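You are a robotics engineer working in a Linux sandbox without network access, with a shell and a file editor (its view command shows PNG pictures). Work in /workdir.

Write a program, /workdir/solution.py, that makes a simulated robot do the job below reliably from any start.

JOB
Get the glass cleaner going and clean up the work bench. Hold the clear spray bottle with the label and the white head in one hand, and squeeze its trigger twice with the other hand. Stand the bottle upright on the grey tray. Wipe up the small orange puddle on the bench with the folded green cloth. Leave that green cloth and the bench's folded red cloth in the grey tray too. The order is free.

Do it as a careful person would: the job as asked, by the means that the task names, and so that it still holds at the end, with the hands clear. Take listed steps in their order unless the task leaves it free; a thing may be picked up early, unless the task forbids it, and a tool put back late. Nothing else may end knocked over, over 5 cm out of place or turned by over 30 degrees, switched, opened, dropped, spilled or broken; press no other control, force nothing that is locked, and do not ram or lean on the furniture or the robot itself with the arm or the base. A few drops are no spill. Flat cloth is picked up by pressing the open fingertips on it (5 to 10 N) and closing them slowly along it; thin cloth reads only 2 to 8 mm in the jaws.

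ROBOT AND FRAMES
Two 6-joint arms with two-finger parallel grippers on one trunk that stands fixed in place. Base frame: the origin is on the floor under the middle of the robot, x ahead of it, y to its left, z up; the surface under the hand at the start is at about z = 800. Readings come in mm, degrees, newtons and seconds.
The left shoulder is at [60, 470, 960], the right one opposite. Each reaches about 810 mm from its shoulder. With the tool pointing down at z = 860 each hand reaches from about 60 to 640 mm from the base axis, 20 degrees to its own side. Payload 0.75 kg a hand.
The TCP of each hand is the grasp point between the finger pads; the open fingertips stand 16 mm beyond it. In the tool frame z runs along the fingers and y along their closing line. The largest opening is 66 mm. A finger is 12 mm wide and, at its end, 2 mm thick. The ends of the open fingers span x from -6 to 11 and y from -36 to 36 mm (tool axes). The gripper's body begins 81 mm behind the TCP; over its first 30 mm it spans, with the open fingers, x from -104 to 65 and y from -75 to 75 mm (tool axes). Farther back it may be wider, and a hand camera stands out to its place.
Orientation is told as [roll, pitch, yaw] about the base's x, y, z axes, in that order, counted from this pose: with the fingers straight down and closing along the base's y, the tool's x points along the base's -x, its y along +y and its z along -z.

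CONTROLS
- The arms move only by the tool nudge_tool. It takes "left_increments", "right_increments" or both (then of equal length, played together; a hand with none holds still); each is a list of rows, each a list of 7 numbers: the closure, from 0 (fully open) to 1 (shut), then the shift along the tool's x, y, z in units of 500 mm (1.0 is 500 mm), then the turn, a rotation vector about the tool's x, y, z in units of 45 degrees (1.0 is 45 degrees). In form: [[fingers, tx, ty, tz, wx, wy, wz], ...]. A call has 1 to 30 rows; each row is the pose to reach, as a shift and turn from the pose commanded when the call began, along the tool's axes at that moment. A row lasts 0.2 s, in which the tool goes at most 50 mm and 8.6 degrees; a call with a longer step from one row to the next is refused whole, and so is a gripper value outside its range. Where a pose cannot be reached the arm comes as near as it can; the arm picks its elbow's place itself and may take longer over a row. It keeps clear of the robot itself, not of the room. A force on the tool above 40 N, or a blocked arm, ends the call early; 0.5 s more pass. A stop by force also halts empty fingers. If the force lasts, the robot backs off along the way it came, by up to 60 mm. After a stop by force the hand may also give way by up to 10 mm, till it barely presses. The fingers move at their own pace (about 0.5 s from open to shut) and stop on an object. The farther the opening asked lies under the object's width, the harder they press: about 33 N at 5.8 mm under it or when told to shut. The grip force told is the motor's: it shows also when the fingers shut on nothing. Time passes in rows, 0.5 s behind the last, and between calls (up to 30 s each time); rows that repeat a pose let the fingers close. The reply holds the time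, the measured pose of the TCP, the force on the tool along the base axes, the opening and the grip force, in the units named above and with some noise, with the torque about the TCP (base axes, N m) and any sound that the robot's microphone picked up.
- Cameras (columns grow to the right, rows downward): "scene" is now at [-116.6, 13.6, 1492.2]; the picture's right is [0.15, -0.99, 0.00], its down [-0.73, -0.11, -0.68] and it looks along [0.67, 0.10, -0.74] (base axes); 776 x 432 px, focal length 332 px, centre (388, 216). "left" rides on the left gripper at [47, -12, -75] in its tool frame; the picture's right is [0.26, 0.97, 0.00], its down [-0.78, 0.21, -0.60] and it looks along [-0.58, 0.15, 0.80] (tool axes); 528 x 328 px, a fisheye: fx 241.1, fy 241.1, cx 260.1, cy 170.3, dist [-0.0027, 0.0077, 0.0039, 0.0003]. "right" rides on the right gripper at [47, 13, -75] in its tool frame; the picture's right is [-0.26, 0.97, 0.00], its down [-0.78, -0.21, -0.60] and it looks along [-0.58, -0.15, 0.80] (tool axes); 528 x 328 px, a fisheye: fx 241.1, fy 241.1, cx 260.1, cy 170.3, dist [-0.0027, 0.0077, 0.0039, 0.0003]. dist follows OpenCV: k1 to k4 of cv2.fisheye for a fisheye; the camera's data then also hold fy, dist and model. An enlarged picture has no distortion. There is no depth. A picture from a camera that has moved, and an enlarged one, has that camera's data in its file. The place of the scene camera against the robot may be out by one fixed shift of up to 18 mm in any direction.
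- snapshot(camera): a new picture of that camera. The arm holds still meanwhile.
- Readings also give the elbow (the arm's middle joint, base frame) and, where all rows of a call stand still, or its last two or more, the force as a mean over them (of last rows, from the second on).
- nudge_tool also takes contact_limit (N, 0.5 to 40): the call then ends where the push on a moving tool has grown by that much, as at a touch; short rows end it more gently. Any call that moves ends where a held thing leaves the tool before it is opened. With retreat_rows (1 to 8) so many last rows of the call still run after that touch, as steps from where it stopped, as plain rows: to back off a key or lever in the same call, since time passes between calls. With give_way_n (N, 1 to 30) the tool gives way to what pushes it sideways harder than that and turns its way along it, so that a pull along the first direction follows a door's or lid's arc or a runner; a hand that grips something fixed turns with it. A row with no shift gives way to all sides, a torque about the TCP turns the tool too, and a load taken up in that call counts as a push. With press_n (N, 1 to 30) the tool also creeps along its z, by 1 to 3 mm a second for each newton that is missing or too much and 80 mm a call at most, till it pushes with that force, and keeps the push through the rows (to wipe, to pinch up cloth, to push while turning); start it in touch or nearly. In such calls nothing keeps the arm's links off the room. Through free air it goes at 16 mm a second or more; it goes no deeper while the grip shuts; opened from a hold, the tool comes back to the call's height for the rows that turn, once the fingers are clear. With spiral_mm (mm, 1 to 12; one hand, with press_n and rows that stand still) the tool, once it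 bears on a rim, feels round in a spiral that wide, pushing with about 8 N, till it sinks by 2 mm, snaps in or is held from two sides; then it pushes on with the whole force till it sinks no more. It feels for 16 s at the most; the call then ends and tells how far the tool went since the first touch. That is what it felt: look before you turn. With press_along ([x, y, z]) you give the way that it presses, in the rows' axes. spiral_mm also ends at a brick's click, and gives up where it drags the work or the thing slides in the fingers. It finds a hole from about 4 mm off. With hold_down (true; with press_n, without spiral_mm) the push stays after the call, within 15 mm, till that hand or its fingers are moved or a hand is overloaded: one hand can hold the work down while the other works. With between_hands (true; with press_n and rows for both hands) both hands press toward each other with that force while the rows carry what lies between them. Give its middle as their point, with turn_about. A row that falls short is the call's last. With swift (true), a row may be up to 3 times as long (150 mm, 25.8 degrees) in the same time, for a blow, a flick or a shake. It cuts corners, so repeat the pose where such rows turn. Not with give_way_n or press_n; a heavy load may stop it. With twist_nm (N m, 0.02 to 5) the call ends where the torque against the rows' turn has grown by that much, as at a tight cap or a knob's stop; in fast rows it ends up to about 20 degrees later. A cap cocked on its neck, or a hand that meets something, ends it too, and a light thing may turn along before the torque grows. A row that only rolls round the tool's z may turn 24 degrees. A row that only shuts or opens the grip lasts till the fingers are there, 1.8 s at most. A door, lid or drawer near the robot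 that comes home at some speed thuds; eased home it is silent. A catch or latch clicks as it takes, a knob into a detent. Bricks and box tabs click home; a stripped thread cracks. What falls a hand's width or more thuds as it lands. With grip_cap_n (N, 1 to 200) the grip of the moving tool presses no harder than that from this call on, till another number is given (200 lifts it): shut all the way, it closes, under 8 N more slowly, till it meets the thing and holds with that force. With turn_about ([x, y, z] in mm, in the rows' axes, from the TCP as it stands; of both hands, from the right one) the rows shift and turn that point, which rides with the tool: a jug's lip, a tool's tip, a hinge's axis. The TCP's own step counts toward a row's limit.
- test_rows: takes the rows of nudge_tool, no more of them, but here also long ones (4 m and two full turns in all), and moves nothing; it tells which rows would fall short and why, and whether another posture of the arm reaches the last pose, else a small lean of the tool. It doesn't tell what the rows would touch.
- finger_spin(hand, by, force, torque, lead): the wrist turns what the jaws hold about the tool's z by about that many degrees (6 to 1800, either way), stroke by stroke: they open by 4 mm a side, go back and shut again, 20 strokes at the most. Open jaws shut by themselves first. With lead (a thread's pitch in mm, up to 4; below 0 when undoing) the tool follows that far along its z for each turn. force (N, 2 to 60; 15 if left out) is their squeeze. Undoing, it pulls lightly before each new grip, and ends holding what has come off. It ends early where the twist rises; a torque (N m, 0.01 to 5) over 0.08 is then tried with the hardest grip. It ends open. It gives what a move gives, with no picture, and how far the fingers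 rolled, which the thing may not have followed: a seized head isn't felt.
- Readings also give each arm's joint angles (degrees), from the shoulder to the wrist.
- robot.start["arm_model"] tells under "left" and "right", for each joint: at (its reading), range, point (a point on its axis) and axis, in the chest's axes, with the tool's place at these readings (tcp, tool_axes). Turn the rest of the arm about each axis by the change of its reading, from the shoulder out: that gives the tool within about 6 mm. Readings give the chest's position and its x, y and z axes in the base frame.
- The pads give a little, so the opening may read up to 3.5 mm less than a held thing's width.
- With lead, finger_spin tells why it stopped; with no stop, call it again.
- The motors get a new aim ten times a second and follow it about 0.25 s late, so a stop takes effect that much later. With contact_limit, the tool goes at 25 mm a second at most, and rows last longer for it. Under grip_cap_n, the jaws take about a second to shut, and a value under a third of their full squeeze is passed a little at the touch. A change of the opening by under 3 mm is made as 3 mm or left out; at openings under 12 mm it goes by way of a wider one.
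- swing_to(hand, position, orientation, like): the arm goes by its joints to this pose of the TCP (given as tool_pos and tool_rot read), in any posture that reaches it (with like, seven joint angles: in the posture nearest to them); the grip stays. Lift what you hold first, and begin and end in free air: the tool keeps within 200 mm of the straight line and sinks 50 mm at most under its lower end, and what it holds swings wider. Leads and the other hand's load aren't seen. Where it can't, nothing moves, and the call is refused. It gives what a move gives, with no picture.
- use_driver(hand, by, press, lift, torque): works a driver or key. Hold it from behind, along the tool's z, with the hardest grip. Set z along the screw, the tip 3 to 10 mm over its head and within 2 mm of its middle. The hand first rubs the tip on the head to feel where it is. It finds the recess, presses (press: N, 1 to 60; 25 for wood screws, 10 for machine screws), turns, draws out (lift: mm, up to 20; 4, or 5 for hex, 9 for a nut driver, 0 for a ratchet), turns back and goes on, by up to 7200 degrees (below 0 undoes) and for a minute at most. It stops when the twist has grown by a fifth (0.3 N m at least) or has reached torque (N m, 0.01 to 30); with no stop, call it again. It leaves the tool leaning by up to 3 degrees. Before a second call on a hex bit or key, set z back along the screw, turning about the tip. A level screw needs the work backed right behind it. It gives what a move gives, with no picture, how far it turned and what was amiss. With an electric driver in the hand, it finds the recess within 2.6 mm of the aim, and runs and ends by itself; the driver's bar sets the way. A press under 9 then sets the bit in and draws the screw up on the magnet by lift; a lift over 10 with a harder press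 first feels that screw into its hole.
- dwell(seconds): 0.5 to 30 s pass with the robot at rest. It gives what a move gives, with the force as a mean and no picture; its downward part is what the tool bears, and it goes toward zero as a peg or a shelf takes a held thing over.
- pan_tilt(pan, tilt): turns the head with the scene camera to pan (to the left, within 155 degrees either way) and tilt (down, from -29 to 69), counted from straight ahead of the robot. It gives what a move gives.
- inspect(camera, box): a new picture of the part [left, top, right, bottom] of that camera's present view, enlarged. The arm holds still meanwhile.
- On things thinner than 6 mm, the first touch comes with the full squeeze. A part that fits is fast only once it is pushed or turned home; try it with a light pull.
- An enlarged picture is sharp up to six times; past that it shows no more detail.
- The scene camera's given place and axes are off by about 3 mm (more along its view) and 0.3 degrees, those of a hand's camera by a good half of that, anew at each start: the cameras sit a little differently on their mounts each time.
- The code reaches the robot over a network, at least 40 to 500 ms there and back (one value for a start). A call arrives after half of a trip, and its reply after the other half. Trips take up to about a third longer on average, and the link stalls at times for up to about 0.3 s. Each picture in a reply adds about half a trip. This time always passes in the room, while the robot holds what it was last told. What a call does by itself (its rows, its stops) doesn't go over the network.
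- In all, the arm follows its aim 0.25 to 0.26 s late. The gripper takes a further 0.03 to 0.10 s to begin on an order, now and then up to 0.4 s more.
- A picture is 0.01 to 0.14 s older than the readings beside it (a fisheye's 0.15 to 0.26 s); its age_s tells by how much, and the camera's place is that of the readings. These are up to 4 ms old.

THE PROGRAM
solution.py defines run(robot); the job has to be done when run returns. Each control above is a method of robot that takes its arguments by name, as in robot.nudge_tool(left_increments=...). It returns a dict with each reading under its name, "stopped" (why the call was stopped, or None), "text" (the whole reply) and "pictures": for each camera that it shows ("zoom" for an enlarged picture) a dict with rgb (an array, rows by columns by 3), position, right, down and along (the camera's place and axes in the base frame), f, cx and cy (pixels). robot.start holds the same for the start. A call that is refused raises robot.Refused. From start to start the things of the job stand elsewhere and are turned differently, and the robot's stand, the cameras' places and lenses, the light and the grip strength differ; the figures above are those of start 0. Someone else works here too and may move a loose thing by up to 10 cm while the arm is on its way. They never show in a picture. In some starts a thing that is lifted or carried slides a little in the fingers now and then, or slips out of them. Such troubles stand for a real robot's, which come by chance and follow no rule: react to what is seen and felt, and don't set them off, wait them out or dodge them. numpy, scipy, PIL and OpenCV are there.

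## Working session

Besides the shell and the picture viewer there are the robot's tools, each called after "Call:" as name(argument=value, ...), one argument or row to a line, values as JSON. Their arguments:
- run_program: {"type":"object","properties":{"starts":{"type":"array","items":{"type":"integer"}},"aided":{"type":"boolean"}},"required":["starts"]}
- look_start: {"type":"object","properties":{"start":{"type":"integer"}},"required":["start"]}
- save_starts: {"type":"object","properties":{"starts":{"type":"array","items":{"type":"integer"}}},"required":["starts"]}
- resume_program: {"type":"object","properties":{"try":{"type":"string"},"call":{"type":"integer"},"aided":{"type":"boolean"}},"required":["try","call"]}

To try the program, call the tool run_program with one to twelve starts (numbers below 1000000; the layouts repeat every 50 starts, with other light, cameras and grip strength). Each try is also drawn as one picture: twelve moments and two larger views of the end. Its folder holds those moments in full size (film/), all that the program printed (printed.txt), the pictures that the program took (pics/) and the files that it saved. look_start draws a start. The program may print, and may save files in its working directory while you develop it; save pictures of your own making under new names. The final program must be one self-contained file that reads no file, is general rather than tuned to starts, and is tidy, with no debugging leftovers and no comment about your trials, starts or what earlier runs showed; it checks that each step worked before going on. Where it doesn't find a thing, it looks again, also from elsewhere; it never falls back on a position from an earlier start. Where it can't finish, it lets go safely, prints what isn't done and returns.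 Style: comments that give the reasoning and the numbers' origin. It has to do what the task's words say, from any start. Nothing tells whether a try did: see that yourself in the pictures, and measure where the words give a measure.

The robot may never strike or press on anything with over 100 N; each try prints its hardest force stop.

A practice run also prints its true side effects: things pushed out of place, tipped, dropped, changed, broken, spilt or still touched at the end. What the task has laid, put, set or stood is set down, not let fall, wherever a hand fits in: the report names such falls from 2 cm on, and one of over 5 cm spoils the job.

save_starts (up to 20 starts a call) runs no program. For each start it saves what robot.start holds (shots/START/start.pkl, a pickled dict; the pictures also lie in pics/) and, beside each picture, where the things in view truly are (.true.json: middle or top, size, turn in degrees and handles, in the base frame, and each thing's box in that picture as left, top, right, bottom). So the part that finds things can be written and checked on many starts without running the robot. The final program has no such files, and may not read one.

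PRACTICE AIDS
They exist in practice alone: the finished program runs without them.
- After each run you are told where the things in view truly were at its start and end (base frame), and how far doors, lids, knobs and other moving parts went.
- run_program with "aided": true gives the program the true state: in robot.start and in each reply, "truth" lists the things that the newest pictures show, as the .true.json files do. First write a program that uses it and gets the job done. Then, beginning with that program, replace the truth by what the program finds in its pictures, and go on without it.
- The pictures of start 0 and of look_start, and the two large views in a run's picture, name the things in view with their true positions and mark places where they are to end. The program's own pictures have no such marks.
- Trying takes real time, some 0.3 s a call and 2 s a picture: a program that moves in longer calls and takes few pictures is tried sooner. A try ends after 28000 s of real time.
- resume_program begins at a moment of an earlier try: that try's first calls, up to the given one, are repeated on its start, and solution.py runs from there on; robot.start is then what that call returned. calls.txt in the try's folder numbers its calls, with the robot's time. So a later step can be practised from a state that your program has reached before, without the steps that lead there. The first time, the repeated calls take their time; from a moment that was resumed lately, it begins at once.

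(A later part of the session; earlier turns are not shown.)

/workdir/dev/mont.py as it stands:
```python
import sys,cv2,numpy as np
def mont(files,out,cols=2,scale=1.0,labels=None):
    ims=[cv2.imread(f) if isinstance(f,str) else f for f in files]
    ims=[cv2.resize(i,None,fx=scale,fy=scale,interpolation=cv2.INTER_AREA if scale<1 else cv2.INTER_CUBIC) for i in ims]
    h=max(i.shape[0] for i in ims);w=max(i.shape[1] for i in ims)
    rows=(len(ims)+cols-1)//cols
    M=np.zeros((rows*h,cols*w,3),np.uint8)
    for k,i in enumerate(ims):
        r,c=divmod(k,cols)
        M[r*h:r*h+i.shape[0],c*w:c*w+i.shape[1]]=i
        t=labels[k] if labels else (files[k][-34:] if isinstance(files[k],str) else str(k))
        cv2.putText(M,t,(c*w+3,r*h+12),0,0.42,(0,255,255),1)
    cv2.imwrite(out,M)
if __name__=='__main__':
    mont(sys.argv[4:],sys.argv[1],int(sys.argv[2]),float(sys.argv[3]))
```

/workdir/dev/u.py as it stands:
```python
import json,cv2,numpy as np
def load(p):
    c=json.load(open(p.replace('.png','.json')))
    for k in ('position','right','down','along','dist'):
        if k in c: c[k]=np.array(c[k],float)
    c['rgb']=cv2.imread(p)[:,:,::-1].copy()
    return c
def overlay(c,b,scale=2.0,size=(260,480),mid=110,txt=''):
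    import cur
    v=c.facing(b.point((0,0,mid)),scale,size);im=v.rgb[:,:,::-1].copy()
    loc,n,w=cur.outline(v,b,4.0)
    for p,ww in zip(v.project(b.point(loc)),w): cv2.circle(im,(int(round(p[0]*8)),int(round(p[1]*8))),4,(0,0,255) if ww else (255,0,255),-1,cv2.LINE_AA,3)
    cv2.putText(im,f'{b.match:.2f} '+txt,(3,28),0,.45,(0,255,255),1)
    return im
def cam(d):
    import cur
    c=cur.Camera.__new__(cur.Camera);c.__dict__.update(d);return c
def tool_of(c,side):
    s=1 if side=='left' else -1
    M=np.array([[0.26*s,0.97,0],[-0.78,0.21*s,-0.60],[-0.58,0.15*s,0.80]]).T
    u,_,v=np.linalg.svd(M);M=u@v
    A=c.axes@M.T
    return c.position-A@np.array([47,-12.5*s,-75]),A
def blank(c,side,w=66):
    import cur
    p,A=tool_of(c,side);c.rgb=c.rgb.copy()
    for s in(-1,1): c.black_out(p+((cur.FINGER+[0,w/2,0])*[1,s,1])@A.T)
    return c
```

```bash
cd /workdir && cat src/p7_cloth* src/p8_hold*
```

```text
# ---------------------------------------------------------- handling a cloth

# A fold of all four layers reads 12 to 16 mm in the green cloth and 9 mm in the red one.
# Lifted by fewer layers, a cloth falls open.
FULL_PINCH = {"green": 11.5, "red": 7.5}
ONE_LAYER = 1.5


class ClothHand:
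    """A hand that takes up a cloth. offset leads from the map to that hand's readings."""

    def __init__(self, bench, arm, colour):
        self.bench, self.arm, self.colour = bench, arm, colour
        self.cloth = bench.cloths[colour]
        self.offset = np.zeros(3)
        self.edge = NO_BALLS

    def _above(self, height, closing):
        place = self.cloth.middle + self.offset
        obstacles = shifted(self.bench.tall_things(), self.offset)
        return tips_at(place, height, plan_pinch(self.arm.side, place, closing, obstacles))

    def _space(self, obstacles):
        return Space(self.arm.side, 1, shifted(obstacles, self.offset), self.edge)

    def _level(self, place):
        """The present tool pose, shifted over a place on the map."""
        axes = self.arm.axes
        return at_height(tips_at(place + self.offset, 0, axes)[0], self.arm.position[2]), axes

    def _check_held(self):
        if self.arm.grip != SHUT or self.arm.width < ONE_LAYER:
            raise Failed(f"the {self.colour} cloth is not in the fingers")

    def pinch(self, closing):
        """Come down on the cloth's middle and pinch up a fold, closing along that azimuth."""
        arm = self.arm
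        arm.travel(*self._above(CLOTH_CARRY + 10, closing), 1)
        for height in (BENCH + 75, BENCH + 45):
            if self.bench.glance().has_moved(self.cloth, self.colour):
                raise Failed(f"the {self.colour} cloth has been moved")
            self.offset = cloth_offset(arm.look(), self.cloth, self.colour)
            arm.move(*self._above(height, closing), speed=120)
        # Each new pinch presses harder, to get down to the lowest layer.
        for force in (8, 10, 13, 16):
            arm.touch_down(force)
            # Cloth that slides under the closing fingers may count as lost and end the call.
            with suppress(Failed):
                arm.press(force, rows=5, grip=SHUT)
                if arm.width >= FULL_PINCH[self.colour] or force == 16:
                    break
            arm.press(4, rows=3, grip=OPEN)
        self._check_held()
        self.edge = edge_balls(self.cloth.mask)[::2]
        self.edge[:, :3] = (self.edge[:, :3] + self.offset - arm.position) @ arm.axes
        self.edge[:, 1] *= 1 - 30 / np.ptp(self.edge[:, 1])  # the fold takes up 30 mm

    def _drag(self, poses, force=5):
        self.arm.press(force, [position for position, _ in poses])
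        self._check_held()

    def _drag_to(self, places, what, keep_off=NO_BALLS):
        """Slide the cloth to the first of places that is free and clear of keep_off."""
        space, beside = self._space(self.bench.all_things(self.cloth)), self._space(keep_off)
        ends = (pose for pose in map(self._level, places) if beside.room(pose) > TIGHT)
        self._drag(roomiest(space.routes(self.arm.pose, ends), what))

    def wipe(self):
        """Rub across the puddle until the scene camera sees none of it."""
        bench, middle = self.bench, self.bench.puddle.middle
        sight = np.linspace(at_height(middle, BENCH), bench.rig.overview.position, 25)
        around = sorted(middle + rings((150, 0), (180, 0)),
                        key=lambda place: apart(place, SHOULDERS[self.arm.side]) + 2 * apart(place, middle))
        for _ in range(3):
            bench.glance()
            self._drag_to([middle, *(middle + rings((15, 0), (30, 0))[::2])], "get to the puddle")
            # A star of strokes through the middle, each as long as there is room for.
            space = self._space(bench.all_things(self.cloth))
            star = [next((pose for pose in (self._level(middle + reach * heading(azimuth))
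                                            for reach in (65, 50, 35, 20))
                          if space.room(self.arm.pose, pose) > 15), self.arm.pose)
                    for azimuth in (90, 270, 45, 225, 0, 180, 315, 135, 270)]
            self._drag(2 * star, force=8)
            self._drag_to(around, "uncover the puddle", np.c_[sight, np.full(25, 45.0)])
            if not bench.puddle_shows():
                return
        raise Failed("some of the puddle is left")

    def slide_toward(self, other):
        """Slide the cloth to where the other arm can take it from straight above, or nearly."""
        cells = GRID[::10, ::10].reshape(-1, 3)
        here, shoulder = self.arm.position - self.offset, SHOULDERS[other.side]
        # With the tool pointing down an arm reaches 560 mm; the gripper is 85 mm wide a side.
        tall = self.bench.tall_things()
        places = sorted((cell for cell in cells if apart(cell, shoulder) < 700
                         and gap(np.array([[*cell[:2], BENCH + 120, 85.0]]), tall) > 40),
                        key=lambda cell: max(apart(cell, shoulder), 560) + 0.1 * apart(cell, here))
        self._drag_to(places, f"pass the {self.colour} cloth on")

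    def _route_to_tray(self, pinched):
        """Waypoints to above the best place in the tray; pinched: the tool's axes at the pinch."""
        bench = self.bench
        shape = (self.cloth.points - self.cloth.middle)[::13]
        across = shape @ pinched[:, 1]
        shape -= np.outer(across, pinched[:, 1]) * 20 / np.ptp(across)  # some of the fold stays
        places = laying_places(bench.tray, shape, self.cloth.long_side,
                               bench.cloth_cells(but=self.colour), bench.bottle_place())
        # The slant of the pinch keeps the cloth level; a steeper tool is the second choice.
        azimuth, dip = bearing(pinched[:, 1]) - 90, np.degrees(np.arcsin(np.clip(-pinched[2, 2], -1, 1)))
        ends = (tips_at(place + self.offset, CLOTH_CARRY + self.offset[2], pointing(azimuth + angle, steeper))
                for place, angle in places for steeper in (*np.arange(dip, 85, 10), 90))
        return roomiest(self._space(bench.tall_things()).routes(self.arm.pose, ends),
                        f"carry the {self.colour} cloth to the tray")

    def lay_in_tray(self):
        arm, (start, pinched) = self.arm, self.arm.pose
        self.offset[2] = start[2] - tips_at(start, CLOTH_LEVEL, pinched)[0][2]
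        self.bench.glance()
        arm.move(start + (CLOTH_CARRY - CLOTH_LEVEL) * UP, speed=150)
        try:
            for _ in range(3):
                self._check_held()
                tray = self.bench.tray
                route = self._route_to_tray(pinched)
                arm.follow(route, speed=180)
                self.bench.glance()
                if self.bench.tray is tray:
                    break
            arm.move(route[-1][0] - 75 * UP, route[-1][1], speed=120)
        finally:
            if arm.width >= ONE_LAYER:
                arm.touch_down(5)


# ------------------------------------------------------- handling the bottle

# The hand camera hangs under the fingers: a dip of 20 degrees keeps it 30 mm above the foot,
# and the bracket over the fingers 14 mm from the head.
HOLD_DIP = 20.0
# Between the back of the collar and the tip of the trigger, 49 mm apart, in the bottle's frame.
TRIGGER = np.array([10.8, 0.0, 162.5])
SQUEEZE_DIP = 15.0


def inward(arm):
    """The sign of the azimuths that lead from this arm toward the other one."""
    return 1 if arm.side == "right" else -1


def aimed_at(bottle, point, axes, distance):
    """The tool pose so far short of a point of the bottle, with axes given in its frame."""
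    axes = bottle.axes @ axes
    return bottle.point(point) - distance * axes[:, 2], axes


def close_in(arm, bottle, point, axes, distances):
    """Bring the TCP to a point of the bottle in stages, guided by the hand's camera.

    The hand is at the first of the distances. Returns the bottle as the hand last saw it.
    """
    # From behind or in front, the bottle's turn hardly shows; then the one given is kept.
    nozzle = bottle.nozzle if abs(axes[1, 2]) < 0.7 else None
    for stage, distance in enumerate(distances):
        for attempt in range(3):
            if stage or attempt:
                arm.move(*aimed_at(bottle, point, axes, distance), speed=60, within=3.5)
            camera = arm.look()
            seen = bottle_from_hand(camera, bottle, rough=distance > 90)
            if seen.match < SURE + 0.1 and distance > 30:
                seen = max(seen, bottle_from_hand(camera, seen, rough=True), key=lambda b: b.match)
            if seen.match < SURE - 0.05:
                raise Failed(f"the {arm.side} hand does not see the bottle")
            bottle = seen if nozzle is None else Bottle(seen.foot, seen.axes @ turn("z", nozzle - seen.nozzle))
            # The open fingers pass the bottle with 8 mm to spare on each side.
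            miss = (bottle.point(point) - arm.position) @ arm.axes - [0, 0, distance]
            if distance > 50 or np.abs(miss).max() < 5:
                break
    return bottle


def squeeze(arm, bottle):
    """Pinch collar and trigger together once. Returns whether the pump was worked."""
    start, sounds = arm.position, len(arm.rig.sounds)
    # The trigger gives 13 mm; the hand goes with it by half of that, so the collar stays put.
    arm.move(start - 6.5 * bottle.axes[:, 0], speed=10, grip=SHUT)
    arm.set_grip(SHUT)
    worked = arm.width > 15 and any("click" in sound for sound in arm.rig.sounds[sounds:])
    arm.move(start, speed=15, grip=OPEN)
    return worked


class BottleHand:
    """A hand that takes the bottle. Its readings carry on from where the bottle was last seen."""

    def __init__(self, bench, arm):
        self.bench, self.arm = bench, arm
        self.seen, self.seen_at = bench.bottle, arm.pose

    @property
    def holds(self):
        return self.arm.grip == SHUT and 33 < self.arm.width < 50  # the 47 mm body gives a little

    @property
    def bottle(self):
        axes = self.arm.axes @ self.seen_at[1].T @ self.seen.axes
        waist = self.seen.point(WAIST) + self.arm.position - self.seen_at[0]
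        return Bottle(waist - axes @ WAIST, axes)

    def _pose_for(self, bottle):
        return (self.seen_at[0] + bottle.point(WAIST) - self.seen.point(WAIST),
                bottle.axes @ self.seen.axes.T @ self.seen_at[1])

    def _sight(self, ground=None):
        """Find the held bottle in the scene picture, standing on the level ground or in the air.

        Its weight bends the arm down by up to 25 mm and 9 degrees more than the readings tell,
        and it may slide in the fingers; neither changes its distance ahead by much.
        """
        if not self.holds:
            raise Failed("the bottle is not in the fingers")
        guess = self.bottle
        if ground is not None:
            guess = guess.moved((ground - guess.foot[2]) * UP)
        camera = self.bench.rig.close_up(guess.foot - 20 * UP, 70, BOTTLE_HEIGHT + 20)
        guesses = [guess.moved(spin=(lean, 0, yaw)) for lean in (0, -4, 4, -8, 8, -12, 12) for yaw in (0, -12, 12)]
        seen = bottle_from_afar(camera, guesses, 50, heading(0) if ground is None else UP, lean=5.0)
        self.seen, self.seen_at = seen if seen.match > SURE else guess, self.arm.pose

    def _carry(self, goals, what):
        """Carry the bottle to the first of the poses in goals that it can get to."""
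        arm, load = self.arm, self.bottle.balls()
        load[:, :3] = (load[:, :3] - self.bottle.point(WAIST)) @ arm.axes
        cloths = shifted(self.bench.cloth_heaps(), arm.position - self.bottle.point(WAIST))
        routes = Space(arm.side, arm.bend, cloths, load).routes(arm.pose, map(self._pose_for, goals))
        route = roomiest(((room + AMPLE - TIGHT, waypoints) for room, waypoints in routes), what)
        arm.follow(route, speed=90)
        self._hover()

    def _hover(self):
        """Get the bottle upright and to its carrying height."""
        for _ in range(3):
            self._sight()
            bottle = self.bottle
            if abs(bottle.foot[2] - BOTTLE_CARRY) < 9 and bottle.tilt < 5:
                break
            upright = Bottle.standing(at_height(bottle.point(WAIST), BOTTLE_CARRY), bottle.nozzle)
            self.arm.move(*self._pose_for(upright), speed=60, within=4)

    def take(self, azimuth):
        """Grip the standing bottle by its waist, the fingers pointing toward azimuth, and lift it."""
        arm, bottle = self.arm, self.seen
        axes = pointing(azimuth - bottle.nozzle, HOLD_DIP)
        point = WAIST + 4 * axes[:, 2]  # well between the pads
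        arm.travel(*aimed_at(bottle, point, axes, 130), -1)
        self.bench.glance()
        if self.bench.bottle is not bottle:
            raise Failed("the bottle has been moved")
        close_in(arm, bottle, point, axes, (130, 75, 42, 0))
        arm.set_grip(SHUT, rows=4)
        self.seen_at = arm.pose
        self._sight(bottle.foot[2])
        arm.move(arm.position + (BOTTLE_CARRY - bottle.foot[2]) * UP, speed=60)
        self._hover()

    def present(self, other):
        """Hold the bottle so that the other hand gets at the trigger from the robot's side.

        With the nozzle 65 degrees from straight ahead both wrists are at ease, and the spray
        goes over the bench, away from the robot. Returns that hand's axes in the bottle's frame.
        """
        axes = pointing(-90 * inward(self.arm), SQUEEZE_DIP)
        space = Space(other.side, -1, NO_BALLS)
        goals = (Bottle.standing(at_height(place, BOTTLE_CARRY), nozzle * inward(self.arm))
                 for place in np.linspace(self.bottle.foot, BETWEEN_ARMS, 8) for nozzle in (65, 75, 55))
        self._carry((goal for goal in goals
                     if space.room(*(aimed_at(goal, TRIGGER, axes, d) for d in (130, -50))) > 0),
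                    "bring both hands to the bottle")
        return axes

    def _goals(self, places):
        """The bottle over each of places, turned so that the hand points nearly along the arm."""
        lead = self.bottle.nozzle - bearing(self.arm.axes[:, 2])
        for place, bent in itertools.product(places, (25, 15, 40)):
            azimuth = bearing(place - SHOULDERS[self.arm.side]) + bent * inward(self.arm)
            yield Bottle.standing(at_height(place, BOTTLE_CARRY), azimuth + lead)

    def _lower(self, ground):
        arm = self.arm
        arm.move(arm.position - max(self.bottle.foot[2] - ground - 10, 3) * UP, speed=50)
        arm.touch_down(4)
        self._sight(ground)

    def stand_in_tray(self):
        """Stand the bottle on the tray's bare floor; it stays in the hand."""
        bench, shoulder = self.bench, SHOULDERS[self.arm.side]
        for _ in range(4):
            bench.glance(self.bottle)
            tray = bench.tray
            places = standing_places(tray, bench.cloth_cells(), shoulder)
            self._carry(self._goals(places), "stand the bottle in the tray")
            bench.glance(self.bottle)
            if bench.tray is tray and min(apart(self.bottle.foot, place) for place in places) < 4:
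                self._lower(TRAY_FLOOR)
                if min(apart(self.bottle.foot, place) for place in places) < 5 and self.bottle.tilt < 7:
                    return
                self.arm.move(self.arm.position + 30 * UP, speed=60)
        raise Failed("the bottle does not stand well in the tray")

    def stand_on_bench(self, near, turned=None):
        """Stand the bottle on the bare bench near a place, if so told with its nozzle turned."""
        places = self.bench.free_places(near)
        goals = self._goals(places) if turned is None else (
            Bottle.standing(at_height(place, BOTTLE_CARRY), self.bottle.nozzle + share * turned)
            for share in (1.0, 0.75, 0.5) for place in places[:10])
        self._carry(goals, "stand the bottle on the bench")
        self._lower(BENCH)
```

```bash
cd /workdir && cat src/p9_job*; ls dev; cat dev/ed.py; cat dev/only_bottle.py
```

```text
# ------------------------------------------------------------------- the job

class Bench:
    """What is known of the things on the bench."""

    def __init__(self, rig):
        self.rig = rig
        self.view = self.tray = self.bottle = self.puddle = None
        self.cloths = {"green": None, "red": None}
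        self.wiped = False

    def _wide_picture(self):
        return self.rig.close_up(np.array([560.0, 0.0, BENCH]), 440)

    def _find_bottle(self):
        rough = self.view.standing_bottle()
        if rough is None:
            return None
        in_tray = self.tray is not None and self.tray.inset(rough.foot) > 0
        foot = at_height(rough.foot, TRAY_FLOOR if in_tray else BENCH)
        camera = self.rig.close_up(foot, 70, BOTTLE_HEIGHT)
        seen = bottle_from_afar(camera, [Bottle.standing(foot, a) for a in range(0, 360, 15)], 25)
        return Bottle.standing(seen.foot, seen.nozzle) if seen.match > SURE else None

    def survey(self):
        """Find everything anew; if something is missing, with the head turned other ways."""
        for pan, tilt in ((0, 50), (25, 42), (-25, 58)):
            self.rig.face(pan, tilt)
            self.view = view = BenchView(self._wide_picture())
            self.tray = view.tray()
            self.cloths = {colour: view.cloth(colour) for colour in self.cloths}
            self.bottle = self._find_bottle()
            puddle = view.puddle()
            # A puddle stays where it was first seen, also when the cloth comes to cover it.
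            self.puddle, self.wiped = self.puddle or puddle, self.wiped and puddle is None
            if all((self.tray, self.bottle, self.puddle, *self.cloths.values())):
                break

    def glance(self, held=None):
        """Look past the arms and a held bottle, and note if the tray or the bottle was moved."""
        camera = self._wide_picture()
        if self.bottle is not None:
            guesses = [self.bottle.moved(spin=(0, 0, angle)) for angle in range(-45, 46, 15)]
            seen = bottle_from_afar(camera, guesses, 120)
            if seen.match > SURE and apart(seen.foot, self.bottle.foot) > 15:
                self.bottle = Bottle.standing(seen.foot, seen.nozzle)
        for arm in (self.rig.left, self.rig.right):
            camera.black_out_balls(arm_balls(arm.side, *arm.pose) + [0, 0, 0, 15])
        camera.black_out_balls((held.balls() if held else self.tall_things()) + [0, 0, 0, 12])
        view = BenchView(camera)
        if self.tray is not None:
            # Half hidden, the tray may seem 30 mm off; less counts only if the bench shows.
            seen = view.tray(was=self.tray)
            if view.shows_through(self.tray.inset(GRID) > 4) or seen and apart(seen.middle, self.tray.middle) > 35:
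                self.tray = seen
            if self.tray is None:
                raise Failed("the tray has been moved")
        return view

    def puddle_shows(self):
        """Whether a close-up shows even a faint tint where the puddle was."""
        view = BenchView(self.rig.close_up(at_height(self.puddle.middle, BENCH), 90))
        return (view.orange(1.07) & (distance_to(self.puddle.mask) < 40)).sum() * CELL**2 > 30

    def cloth_cells(self, but=None):
        masks = [cloth.mask for colour, cloth in self.cloths.items() if cloth and colour != but]
        return np.any([np.zeros(GRID.shape[:2], bool), *masks], axis=0)

    def cloth_heaps(self):
        """The cloths in the tray, which stand up to the height of the carried bottle's foot."""
        in_tray = self.tray is not None and self.tray.inset(GRID) > -20
        return edge_balls(self.cloth_cells() & in_tray, BENCH + 40)

    def tall_things(self):
        return NO_BALLS if self.bottle is None else self.bottle.balls()

    def _taken(self):
        return ~self.view.bare() | (self.tray is not None and self.tray.inset(GRID) > 0)

    def all_things(self, cloth):
        """All that this cloth must not be slid into, the bench's edge included."""
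        own = cloth.mask | (self.puddle is not None and self.puddle.mask)
        return np.r_[edge_balls(self._taken() & (distance_to(own) > 20)), self.tall_things()]

    def free_places(self, near):
        """Bare places on the bench with room for the bottle, the nearest first."""
        cells = GRID[::8, ::8][distance_to(self._taken())[::8, ::8] > BOTTLE_RADIUS + 20]
        return sorted(cells, key=lambda cell: apart(cell, near))[:150]

    def bottle_in_tray(self):
        return bool(self.bottle and self.tray and self.tray.inset(self.bottle.foot) > BOTTLE_RADIUS + 5)

    def bottle_place(self):
        """Where the bottle stands in the tray, or the corner that its hand reaches best."""
        if self.bottle_in_tray():
            return self.bottle.foot
        side = "left" if self.bottle and self.bottle.nozzle < 0 else "right"
        signs = np.array(list(itertools.product((-1, 1), (-1, 1))))
        corners = self.tray.middle + (signs * (TRAY_HALF - 48)) @ turn("z", self.tray.azimuth)[:, :2].T
        return min(corners, key=lambda corner: apart(corner, SHOULDERS[side]))

    def cloth_in_tray(self, colour):
        """A laid cloth's edges stand some 25 mm high; a corner may stick out over the rim."""
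        cloth = self.view.cloth(colour, BENCH + 25)
        return bool(cloth and self.tray and np.mean(self.tray.inset(cloth.points) > 0) > 0.9)


class Job:
    """The steps of the job. Each begins with both arms parked and the bench just surveyed."""

    def __init__(self, robot):
        self.rig = Rig(robot)
        self.bench = Bench(self.rig)
        self.squeezes = 0

    def _arms_by_distance(self, place):
        return sorted((self.rig.left, self.rig.right), key=lambda arm: apart(place, SHOULDERS[arm.side]))

    def _other(self, arm):
        return self.rig.left if arm is self.rig.right else self.rig.right

    @staticmethod
    def _need(**things):
        for name, thing in things.items():
            if thing is None:
                raise Failed(f"the {name} was not found")

    def wipe(self):
        bench, cloth = self.bench, self.bench.cloths["green"]
        self._need(puddle=bench.puddle, cloth=cloth)
        arm, other = self._arms_by_distance(bench.puddle.middle + 0.5 * (cloth.middle - bench.puddle.middle))
        hand = ClothHand(bench, arm, "green")
        hand.pinch(cloth.long_side)  # gathered along its length it covers a near square
        hand.wipe()
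        bench.wiped = True
        if bench.tray and self._arms_by_distance(bench.tray.middle)[0] is other:
            hand.slide_toward(other)

    def tidy_cloth(self, colour):
        bench, cloth = self.bench, self.bench.cloths[colour]
        self._need(tray=bench.tray, cloth=cloth)
        arm, other = self._arms_by_distance(bench.tray.middle)
        closing = cloth.long_side + 90  # a fold along its length keeps it from drooping
        try:
            plan_pinch(arm.side, cloth.middle + 20 * unit(cloth.middle - at_height(SHOULDERS[arm.side], 0)),
                       closing, bench.tall_things())
        except Failed:
            hand = ClothHand(bench, other, colour)
            hand.pinch(closing)
            hand.slide_toward(arm)
            return
        hand = ClothHand(bench, arm, colour)
        hand.pinch(closing)
        hand.lay_in_tray()

    def _grips(self, arm, azimuths):
        """Those of the azimuths along which this arm can take the bottle."""
        bottle, space = self.bench.bottle, Space(arm.side, -1, self.bench.cloth_heaps())
        return [azimuth for azimuth in azimuths
                if space.room(*(aimed_at(bottle, WAIST, pointing(azimuth - bottle.nozzle, HOLD_DIP), d)
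                                for d in (130, -25))) > 0]

    def _prime(self, hand):
        other = self._other(hand.arm)
        axes = hand.present(other)
        try:
            other.travel(*aimed_at(hand.bottle, TRIGGER, axes, 110), -1)
            seen = close_in(other, hand.bottle, TRIGGER, axes, (110, 62, 32))
            while self.squeezes < 2:
                seen = close_in(other, seen, TRIGGER, axes, (0,))
                if not hand.holds or not squeeze(other, seen):
                    raise Failed("the trigger did not click")
                self.squeezes += 1
        finally:
            other.withdraw()

    def tidy_bottle(self):
        bench, bottle = self.bench, self.bench.bottle
        self._need(bottle=bottle, tray=bench.tray)
        arm = self.rig.right if bottle.nozzle >= 0 else self.rig.left
        grips = self._grips(arm, bottle.nozzle + inward(arm) * np.array([5, -5, 15, -15, 25]))
        if not grips:
            raise Failed("the bottle cannot be taken from behind")
        hand = BottleHand(bench, arm)
        try:
            hand.take(grips[0])
            bench.bottle = None
            if self.squeezes < 2:
                self._prime(hand)
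            hand.stand_in_tray()
        except Failed:
            if hand.holds:
                hand.stand_on_bench(BETWEEN_ARMS)
            raise

    def open_steps(self):
        """What is still to do, in the order to do it: the bottle goes last, so that no cloth
        has to be laid beside it."""
        bench = self.bench
        steps = [("wiping up the puddle", bench.wiped, self.wipe),
                 ("laying the green cloth in the tray", bench.cloth_in_tray("green"),
                  lambda: self.tidy_cloth("green")),
                 ("laying the red cloth in the tray", bench.cloth_in_tray("red"),
                  lambda: self.tidy_cloth("red")),
                 ("squeezing the trigger twice", self.squeezes == 2, self.tidy_bottle),
                 ("standing the bottle in the tray", bench.bottle_in_tray(), self.tidy_bottle)]
        return {name: step for name, done, step in steps if not done}

    def clear_and_survey(self):
        for arm in (self.rig.left, self.rig.right):
            arm.withdraw()
        self.bench.survey()


def run(robot):
    job = Job(robot)
    attempts = Counter()
    for arm in (job.rig.left, job.rig.right):
        arm.park()
    job.bench.survey()
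    while steps := job.open_steps():
        # Three attempts in a row; then the other steps, which may make room, and three more.
        name = min(steps, key=lambda step: attempts[step] // 3)
        if attempts[name] >= 6:
            break
        attempts[name] += 1
        try:
            steps[name]()
        except Failed as failure:
            print(f"{name}: {failure}")
        job.clear_and_survey()
    print("Not done: " + ", ".join(steps) if steps else "All done.")
camerr.py
cur.py
e1.py
e2.py
e3.py
e4.py
ed.py
ends.py
harness.py
lag.py
lead2.py
lib0.py
mont.py
only_bottle.py
showfit.py
stats.py
t1.py
t2.py
t3.py
t4.py
tab.py
trace.py
u.py
def sub(p,a,b,n=1):
    p='/workdir/src/'+[f for f in __import__('os').listdir('/workdir/src') if f.startswith(p)][0]
    s=open(p).read();assert a in s,(p,a);open(p,'w').write(s.replace(a,b) if n==0 else s.replace(a,b,n))
def cut(p,a,b,new):
    p='/workdir/src/'+[f for f in __import__('os').listdir('/workdir/src') if f.startswith(p)][0]
    s=open(p).read();i=s.index(a);j=s.index(b,i) if b else len(s);open(p,'w').write(s[:i]+new+s[j:])
_os=Job.open_steps
Job.open_steps=lambda s:{k:v for k,v in _os(s).items() if 'cloth' not in k and 'puddle' not in k}
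```

```bash
cd /workdir; cat dev/harness.py dev/trace.py dev/ends.py dev/stats.py dev/lead2.py; ls runs; ls shots; nproc
```

```text
import time as _time, pickle as _pickle
np.set_printoptions(suppress=True,precision=1,linewidth=200)
class Logged:
    def __init__(s,robot):
        s._r=robot; s.start=robot.start; s.Refused=robot.Refused; s.log=[]; s.f=open('dev.txt','w'); s.t0=_time.time(); s.truth=robot.start.get('truth',[])
    def say(s,*a):
        print(*a,file=s.f,flush=True)
    def true(s,name,near=None):
        T=[t for t in s.truth if t['name']==name]
        if near is not None: T.sort(key=lambda t:apart(t['centre'],near))
        return T[0] if T else None
    def __getattr__(s,name):
        def f(**k):
            t=_time.time()
            try: r=getattr(s._r,name)(**k)
            except s.Refused as e:
                s.say('  REFUSED',name,e); s.log.append((len(s.log)+1,name,k,{})); raise
            d={a:b for a,b in r.items() if a not in('pictures','text')}; d['real']=_time.time()-t
            s.truth=r.get('truth',s.truth)
            s.log.append((len(s.log)+1,name,k,d)); _pickle.dump(s.log,open('log.pkl','wb'))
            extra={a:b for a,b in r.items() if a not in s.start and not any(w in a for w in ('allow','taken','times;','mean force','stopped in','stops so'))}
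            if r.get('heard'): extra['heard']=r['heard']
            o=f"  #{len(s.log)} {name[:7]} {k.get('camera','')} t{r.get('time_s','')} r{d['real']:.0f}"
            for h in ('left','right'):
                if h+'_increments' in k or k.get('hand')==h:
                    o+=f" {h[0].upper()}{len(k.get(h+'_increments',[]))}{'p' if 'press_n' in k else ''} {r[h+'_tool_pos']} {[round(v) for v in r[h+'_tool_rot']]} F{[round(v) for v in r[h+'_ft_force']]} w{r[h+'_width']}"
            s.say(o,r['stopped'] or '',extra or '')
            return r
        return f

# ---- tracing (dev only)
_L=None;_fits=[]
def _wrapf(name,fmt):
    f=globals()[name]
    def g(*a,**k):
        t=_time.time();r=f(*a,**k);_L.say(f'    {name} {fmt(r,a,k)} ({_time.time()-t:.1f}s)');return r
    globals()[name]=g
def _tb():
    x=_L.true('labelled spray bottle');y=_L.true('labelled spray trigger')
    return f" TRUE {x['centre']} {x['yaw']+180} t{x['tilt']} {y and y['now']}" if x else ''
def _fb(r,a,k):
    _fits.append((len(_L.log),dict(a[0].__dict__,rgb=cv2.imencode('.png',a[0].rgb)[1]),[g.__dict__ for g in (a[1] if isinstance(a[1],list) else [a[1]])],a[2:],k,r.__dict__))
    return f'{r.foot} {r.nozzle:.0f} t{r.tilt:.1f} m{r.match:.2f}'+_tb()
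def _wrapm(cls,name):
    f=getattr(cls,name)
    def g(*a,**k):
        _L.say(f'> {cls.__name__}.{name}',*[x for x in a[1:] if isinstance(x,(str,int,float))])
        try: return f(*a,**k)
        except Failed as e: _L.say(f'! {name}: {e}');raise
    setattr(cls,name,g)
_wrapf('bottle_from_hand',_fb);_wrapf('cloth_offset',lambda r,a,k:r);_wrapf('squeeze',lambda r,a,k:r)
_afar=bottle_from_afar
def bottle_from_afar(*a,**k):
    r=_afar(*a,**k)
    if k.get('keep')!=2: _L.say('    afar',_fb(r,a,k))
    return r
for _c in (Job,ClothHand,BottleHand):
    for _n in list(vars(_c)):
        if callable(vars(_c)[_n]) and not _n.startswith('_') and _n!='open_steps': _wrapm(_c,_n)
_sv=Bench.survey
def _survey(b):
    _sv(b);_L.say('  SURVEY tray',b.tray and (b.tray.middle[:2],b.tray.azimuth),'bottle',b.bottle and (b.bottle.foot,round(b.bottle.nozzle)),*[(c,p and (p.middle[:2],int(p.area),round(p.long_side),b.tray and round(float(np.mean(b.tray.inset(b.view.cloth(c,BENCH+25).points)>0)),2))) for c,p in b.cloths.items()],'wiped',b.wiped)
Bench.survey=_survey
_gl=Bench.glance
def _glance(b,*a):
    t=b.tray;v=_gl(b,*a)
    if b.tray is not t: _L.say('  TRAY MOVED',b.tray,_L.true('tray'))
    return v
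Bench.glance=_glance
_run=run
def run(robot):
    global _L
    _L=Logged(robot)
    try: _run(_L)
    finally: _pickle.dump(_fits,open('fits.pkl','wb'));print('real',round(_time.time()-_L.t0))
import sys,glob,pickle; sys.path.insert(0,'dev')
from cur import *
from u import *
from mont import mont
ims=[];lab=[]
for d in sys.argv[1:]:
    Z=[Camera(load(f)) for f in sorted(glob.glob(d+'/pics/*zoom.png'))[-4:]]
    c=[z for z in Z if z.focal<900][-1]
    T=BenchView(c).tray();m=T.middle if T else np.array([340,200,0.])
    v=c.facing(at_height(m+[20,-130,0],830),0.85,(520,300));ims.append(v.rgb[:,:,::-1].copy());lab.append(d[5:])
mont(ims,'tmp/a.png',3 if len(ims)>4 else 2,1,lab)
import sys,re
for d in sys.argv[1:]:
    T=open(d+'/dev.txt').read();o=[]
    for l in T.splitlines():
        m=re.search(r'(afar|from_hand).* m(\d\.\d+)',l)
        if m: o.append(m[1][0].replace('f','h')+m[2][2:])
        if l.startswith('!'): o.append('!')
        if 'heard' in l: o.append('['+re.search(r' w([\d.]+)',l)[1]+l.split("'heard': ")[1][:-1].replace("'click'",'c')+']' if ' w' in l else l[-30:])
    print(d[9:],' '.join(o))
import sys,glob,pickle; sys.path.insert(0,'dev')
from cur import *
rows=[]
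for d in sorted(glob.glob('runs/009*')+glob.glob('runs/008*')):
    L=pickle.load(open(d+'/log.pkl','rb'));cmd={};prev={}
    for n,name,k,r in L:
        if 'left_width' not in r: continue
        for s in('left','right'):
            pose=(np.array(r[s+'_tool_pos']),turn('xyz',r[s+'_tool_rot'])@TOOL_DOWN);bend=1 if r[s+'_joint angles'][5]>=0 else -1
            q=joint_angles(s,*pose,bend)
            if k.get('hand')==s: cmd[s]=(np.array(k['position']),turn('xyz',k['orientation'])@TOOL_DOWN)
            elif s+'_increments' in k and cmd.get(s):
                if 'press_n' in k or r['stopped']: cmd[s]=None;continue
                x=np.array(k[s+'_increments'][-1]);p,A=cmd[s];cmd[s]=(p+A@x[1:4]*500,A@turn_by(x[4:]*45))
                c=joint_angles(s,*cmd[s],bend)
                if c is not None and q is not None and prev[s] is not None:
                    e,w,t,_=arm_points(s,q)
                    rows.append((int(d.split('start')[1])*2+(s=='left'),bend,r[s+'_width']<50,len(k[s+'_increments']),apart(e,SHOULDERS[s])*np.sign((e-SHOULDERS[s])@heading(q[0])),apart(w,SHOULDERS[s]),(t-SHOULDERS[s])@heading(q[0]),apart(t,SHOULDERS[s]),*(q-prev[s]),*(c-q)))
            prev[s]=q
R=np.array(rows,float);np.set_printoptions(precision=2,suppress=True)
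for j in (0,1,2,3,4):
  for bend in (1,-1):
    o=f'j{j} bend{bend:2d}'
    for lo,hi in ((-99,-3),(-3,-.8),(-.8,-.25),(.25,.8),(.8,3),(3,99)):
        m=(R[:,1]==bend)&(R[:,2]==0)&(R[:,8+j]>lo)&(R[:,8+j]<hi);v=R[m,14+j]/(R[m,7]/1000 if j==1 else 1)
        o+=f' | {m.sum():3d} {v.mean():5.2f}±{v.std():.2f}' if m.sum() else ' |               '
    print(o)
for sg in (-1,1):
    m=(R[:,2]==0)&(R[:,9]*sg>.8);y=R[m,15]
    for cols in ([7],[5],[4,5],[4,5,6]):
        X=np.c_[np.ones(m.sum()),R[m][:,cols]/1000];c=np.linalg.lstsq(X,y,rcond=None)[0];res=y-X@c
        within=np.concatenate([res[R[m,0]==i]-res[R[m,0]==i].mean() for i in set(R[m,0])])
        print(sg,cols,c,res.std().round(2),within.std().round(2))
002_start0
003_start0
004_start0
004_start1
004_start2
005_start0
005_start1
005_start2
005_start4
005_start7
006_start0
006_start1
006_start2
006_start4
007_start1
007_start19
007_start3
007_start5
008_start1
008_start3
008_start6
008_start8
009_start10
009_start11
009_start12
009_start13
009_start14
009_start15
009_start16
009_start17
009_start18
009_start50
009_start51
009_start9
0
1
10
11
12
13
14
15
16
17
18
19
2
3
4
5
6
7
8
9
2
```

View /workdir/start0/pics/000_scene.png

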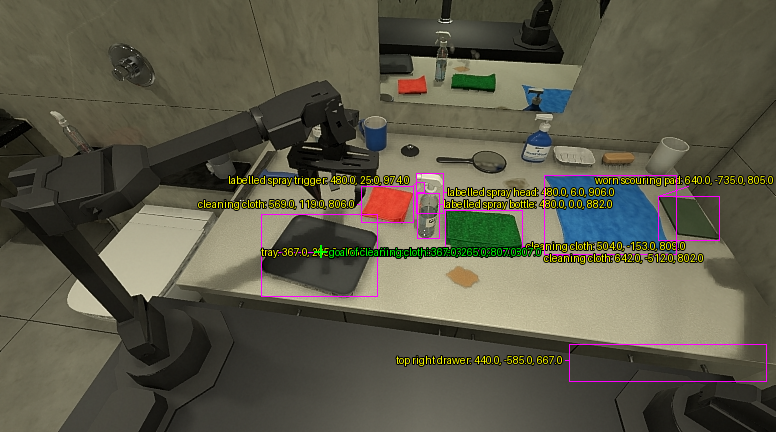

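```bash
cd /workdir && python3 dev/ends.py runs/008_* && cat runs/008_start1/dev.txt | cut -c1-200 | head -120; ls runs/008_start1
```

```text
  #1 nudge_t  t1.4 r1 L4 [322.7, 131.0, 1088.1] [-7, -5, 0] F[4, -7, -2] w66.0  
  #2 swing_t  t3.6 r2 L0 [243.4, 507.9, 1077.5] [0, 1, 0] F[10, 1, 5] w66.0  
  #3 nudge_t  t4.7 r1 L2 [239.4, 506.8, 1077.5] [0, 1, 0] F[9, 1, 5] w66.0  
  #4 nudge_t  t6.2 r1 R4 [363.2, -196.0, 1083.0] [6, -6, 0] F[6, 5, -4] w66.0  
  #5 swing_t  t8.2 r2 R0 [243.1, -506.7, 1077.7] [0, 1, 0] F[9, -2, 5] w66.0  
  #6 nudge_t  t9.3 r1 R2 [239.2, -507.0, 1077.0] [0, 0, 0] F[11, -1, 5] w66.0  
  #7 pan_til  t10.6 r1  
  #8 snapsho scene t r1  
  #9 inspect scene t r1  
  #10 inspect scene t r3  
    afar [460.7 -50.1 800. ] 87 t0.7 m0.69 TRUE [480.0, -50.0, 882.0] 90.0 t0 -0.0
  SURVEY tray (array([328., 144.]), 86) bottle (array([460.7, -50.1, 800. ]), 87) ('green', (array([ 484.8, -199.6]), np.float64(24756.0), 94, 0.0)) ('red', (array([548.5,  67. ]), np.float64(15472.0)
> Job.wipe
> ClothHand.pinch 94.08561658859253
  #11 swing_t  t16.6 r2 R0 [471.3, -209.1, 1069.8] [6, -12, 4] F[-14, -9, -7] w66.0  
  #12 nudge_t  t18.7 r2 R7 [487.1, -196.8, 946.3] [0, -1, 4] F[-1, 0, 3] w66.0  
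  #13 inspect scene t r1  
    afar [464.6 -49.8 800.1] 86 t1.8 m0.62 TRUE [480.0, -50.0, 882.0] 90.0 t0 -0.0
  #14 snapsho right t r2  
    cloth_offset [  2.3 -11.4   0. ] (0.1s)
  #15 nudge_t  t22.4 r1 R4 [485.6, -212.0, 888.8] [0, 0, 4] F[2, 2, 6] w66.0  
  #16 inspect scene t r1  
    afar [464.8 -49.8 800.1] 86 t1.8 m0.62 TRUE [480.0, -50.0, 882.0] 90.0 t0 -0.0
  #17 snapsho right t r2  
    cloth_offset [  6.3 -12.9   0. ] (0.1s)
  #18 nudge_t  t25.8 r1 R3 [489.8, -213.4, 858.4] [0, 0, 4] F[2, 2, 6] w66.0  
  #19 nudge_t  t27.5 r2 R5p [490.2, -213.5, 841.7] [0, 0, 4] F[3, 2, 5] w66.0  
  #20 nudge_t  t29.2 r5 R5p [490.8, -213.2, 828.0] [0, 0, 4] F[2, 2, 8] w65.7  
  #21 nudge_t  t30.9 r9 R5p [491.5, -212.8, 825.8] [0, 0, 4] F[1, 1, 13] w65.7  
  #22 nudge_t  t34.1 r25 R5p [493.5, -212.2, 825.4] [0, -1, 4] F[6, 5, 13] w15.2  
> ClothHand.wipe
  #23 inspect scene t r3  
    afar [464.7 -49.9 800.1] 87 t1.7 m0.63 TRUE [480.0, -50.0, 882.0] 90.0 t0 -0.0
  #24 nudge_t  t38.4 r43 R9p [344.7, -167.6, 826.1] [0, 0, 4] F[-7, -11, 9] w14.9  
  #25 nudge_t  t45.3 r71 R30p [342.8, -218.6, 825.3] [1, -1, 4] F[6, 12, 14] w14.9  
  #26 nudge_t  t52.1 r69 R30p [336.4, -195.8, 825.2] [1, -1, 4] F[7, 13, 14] w14.9  
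  #27 nudge_t  t53.0 r9 R1p [342.7, -218.6, 825.1] [1, -1, 4] F[7, 12, 14] w14.9  
  #28 nudge_t  t54.8 r17 R5p [343.9, -305.5, 825.4] [0, 0, 4] F[9, 10, 11] w14.9  
  #29 inspect scene t r2  
> ClothHand.slide_toward
  #30 nudge_t  t57.7 r27 R8p [338.2, -157.0, 825.9] [0, 0, 4] F[-8, -13, 9] w14.9  
> Job.clear_and_survey
  #31 nudge_t  t59.6 r16 R4 [336.1, -153.8, 826.0] [0, 0, 4] F[-4, -6, 10] w65.1  
  #32 nudge_t  t61.8 r8 R7 [335.6, -153.5, 916.2] [0, 0, 4] F[0, 0, -9] w66.0  
  #33 nudge_t  t64.3 r2 R9 [321.0, -166.6, 1094.8] [18, -17, 2] F[5, 5, -2] w66.0  
  #34 swing_t  t66.4 r2 R0 [243.3, -507.7, 1077.0] [0, 1, 0] F[10, 0, 5] w66.0  
  #35 nudge_t  t67.5 r1 R2 [239.7, -507.9, 1079.4] [0, 0, 0] F[8, -2, 3] w66.0  
  #36 pan_til  t68.7 r1  
  #37 snapsho scene t r1  
  #38 inspect scene t r1  
  #39 inspect scene t r2  
    afar [460.6 -50.  800. ] 87 t0.7 m0.69 TRUE [480.0, -50.0, 882.0] 90.0 t0 -0.0
  SURVEY tray (array([328., 144.]), 86) bottle (array([460.6, -50. , 800. ]), 87) ('green', (array([ 329. , -136.4]), np.float64(23644.0), 94, 0.0)) ('red', (array([548.5,  67.1]), np.float64(15472.0)
> Job.tidy_cloth green
> ClothHand.pinch 184.3987054824829
  #40 swing_t  t74.2 r2 L0 [325.0, -116.8, 1069.9] [6, -40, -89] F[-11, 23, -9] w66.0  
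  #41 nudge_t  t76.4 r2 L7 [327.5, -129.9, 943.9] [0, -30, -86] F[-6, 10, 1] w66.0  
  #42 inspect scene t r1  
    afar [459.1 -49.3 800. ] 60 t0.9 m0.27 TRUE [480.0, -50.0, 882.0] 90.0 t0 -0.0
  #43 snapsho left t r2  
    cloth_offset [16.8 -8.2  0. ] (0.0s)
  #44 nudge_t  t79.7 r1 L4 [343.4, -133.8, 884.7] [0, -35, -86] F[2, -4, 5] w66.0  
  #45 inspect scene t r1  
    afar [464.7 -49.8 800.1] 86 t1.8 m0.56 TRUE [480.0, -50.0, 882.0] 90.0 t0 -0.0
  #46 snapsho left t r2  
    cloth_offset [ 12. -11.   0.] (0.0s)
  #47 nudge_t  t82.8 r1 L3 [336.6, -137.7, 852.3] [0, -35, -86] F[2, -1, 5] w66.0  
  #48 nudge_t  t84.5 r4 L5p [336.4, -137.9, 835.5] [0, -35, -86] F[1, -2, 5] w66.0  
  #49 nudge_t  t86.2 r9 L5p [336.9, -139.8, 827.0] [0, -35, -86] F[2, -2, 9] w66.0  
  #50 nudge_t  t88.0 r11 L5p [338.0, -141.2, 825.9] [0, -36, -86] F[1, -1, 12] w65.7  
  #51 nudge_t  t91.4 r30 L5p [339.5, -141.4, 825.0] [0, -36, -86] F[-3, 9, 11] w15.2  
> ClothHand.lay_in_tray
  #52 inspect scene t r3  
    afar [460.8 -49.5 800. ] 87 t0.6 m0.60 TRUE [480.0, -50.0, 882.0] 90.0 t0 -0.0
  #53 nudge_t  t94.7 r25 L6 [338.9, -140.7, 940.5] [1, -36, -86] F[0, 1, -8] w14.6  
  #54 nudge_t  t97.7 r25 L11 [374.8, 158.9, 931.1] [-1, -36, -93] F[9, -8, -5] w14.6  
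  #55 inspect scene t r3  
    afar [464.5 -49.9 800.1] 87 t1.6 m0.62 TRUE [480.0, -50.0, 882.0] 90.0 t0 -0.0
  #56 nudge_t  t100.8 r26 L4 [374.9, 159.3, 868.7] [-1, -36, -93] F[3, -1, 5] w14.6  
  #57 nudge_t  t102.5 r14 L5p [375.1, 159.0, 859.0] [-1, -36, -93] F[2, -1, 6] w14.6  
  #58 nudge_t  t104.3 r15 L5p [374.7, 159.4, 849.8] [-1, -36, -93] F[3, -1, 5] w14.6  
  #59 nudge_t  t106.0 r12 L5p [375.0, 159.4, 840.9] [-1, -36, -93] F[2, -1, 6] w14.6  
  #60 nudge_t  t107.7 r15 L5p [375.0, 159.0, 832.5] [-1, -36, -93] F[0, 1, 6] w14.6  
  #61 nudge_t  t109.5 r21 L5p [375.6, 158.6, 830.2] [-1, -36, -93] F[2, 0, 8] w14.6  
> Job.clear_and_survey
  #62 nudge_t  t111.4 r22 L4 [375.6, 159.0, 828.7] [0, -36, -93] F[2, -1, 6] w65.7  
  #63 nudge_t  t113.5 r11 L7 [376.2, 213.5, 903.2] [-1, -35, -94] F[6, -4, -7] w66.0  
  #64 nudge_t  t116.2 r2 L10 [361.2, 224.2, 1086.1] [33, -40, -114] F[8, 0, 0] w66.0  
  #65 swing_t  t118.3 r1 L0 [242.9, 506.4, 1076.8] [0, 1, 0] F[9, 0, 3] w66.0  
  #66 nudge_t  t119.4 r1 L2 [240.1, 509.2, 1079.1] [0, 0, 0] F[7, 0, 0] w66.0  
  #67 pan_til  t120.6 r1  
  #68 snapsho scene t r1  
  #69 inspect scene t r1  
  #70 inspect scene t r2  
    afar [460.6 -50.1 800. ] 87 t0.7 m0.69 TRUE [480.0, -50.0, 882.0] 90.0 t0 -0.0
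  SURVEY tray (array([328., 144.]), 85) bottle (array([460.6, -50.1, 800. ]), 87) ('green', (array([372.4, 160.3]), np.float64(24340.0), 88, 1.0)) ('red', (array([548.5,  67. ]), np.float64(15476.0), 
> Job.tidy_cloth red
> ClothHand.pinch 262.87498474121094
  #71 swing_t  t126.2 r2 L0 [535.5, 78.9, 1065.3] [-3, -30, -26] F[-19, 17, -9] w66.0  
  #72 nudge_t  t128.3 r2 L7 [545.4, 69.3, 952.9] [0, -21, -27] F[-16, 14, -3] w66.0  
  #73 inspect scene t r1  
    afar [464.6 -49.9 800.1] 87 t1.7 m0.62 TRUE [480.0, -50.0, 882.0] 90.0 t0 -0.0
  #74 snapsho left t r2  
    cloth_offset [24.7  3.9  0. ] (0.0s)
  #75 nudge_t  t131.7 r1 L4 [567.6, 75.2, 890.3] [0, -25, -27] F[2, -3, 6] w66.0  
  #76 inspect scene t r1  
    afar [464.5 -49.8 800.1] 87 t1.7 m0.60 TRUE [480.0, -50.0, 882.0] 90.0 t0 -0.0
  #77 snapsho left t r2  
    cloth_offset [20.7  0.9  0. ] (0.0s)
  #78 nudge_t  t134.9 r1 L3 [562.4, 71.1, 857.2] [0, -25, -27] F[3, -2, 5] w66.0  
  #79 nudge_t  t136.6 r1 L5p [561.4, 70.9, 840.8] [0, -25, -27] F[4, -3, 5] w66.0  
  #80 nudge_t  t138.3 r4 L5p [561.9, 70.3, 826.6] [0, -25, -27] F[3, -2, 6] w66.0  
  #81 nudge_t  t140.1 r9 L5p [563.7, 69.3, 825.1] [0, -26, -27] F[0, 0, 11] w66.0  
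  #82 nudge_t  t143.0 r20 L5p [565.8, 68.7, 823.6] [0, -26, -27] F[-8, 7, 12] w8.7  
> ClothHand.lay_in_tray
  #83 inspect scene t r2  
    afar [464.5 -50.  800.1] 87 t1.6 m0.62 TRUE [480.0, -50.0, 882.0] 90.0 t0 -0.0
  #84 nudge_t  t146.4 r25 L6 [563.0, 67.5, 939.7] [-1, -27, -27] F[0, 1, -8] w8.4  
  #85 nudge_t  t149.1 r23 L10 [325.9, 191.2, 930.8] [1, -26, -26] F[9, -10, -2] w8.4  
  #86 inspect scene t r3  
calls.txt
dev.txt
film
film.png
fits.pkl
log.pkl
pics
printed.txt
solution.py
```

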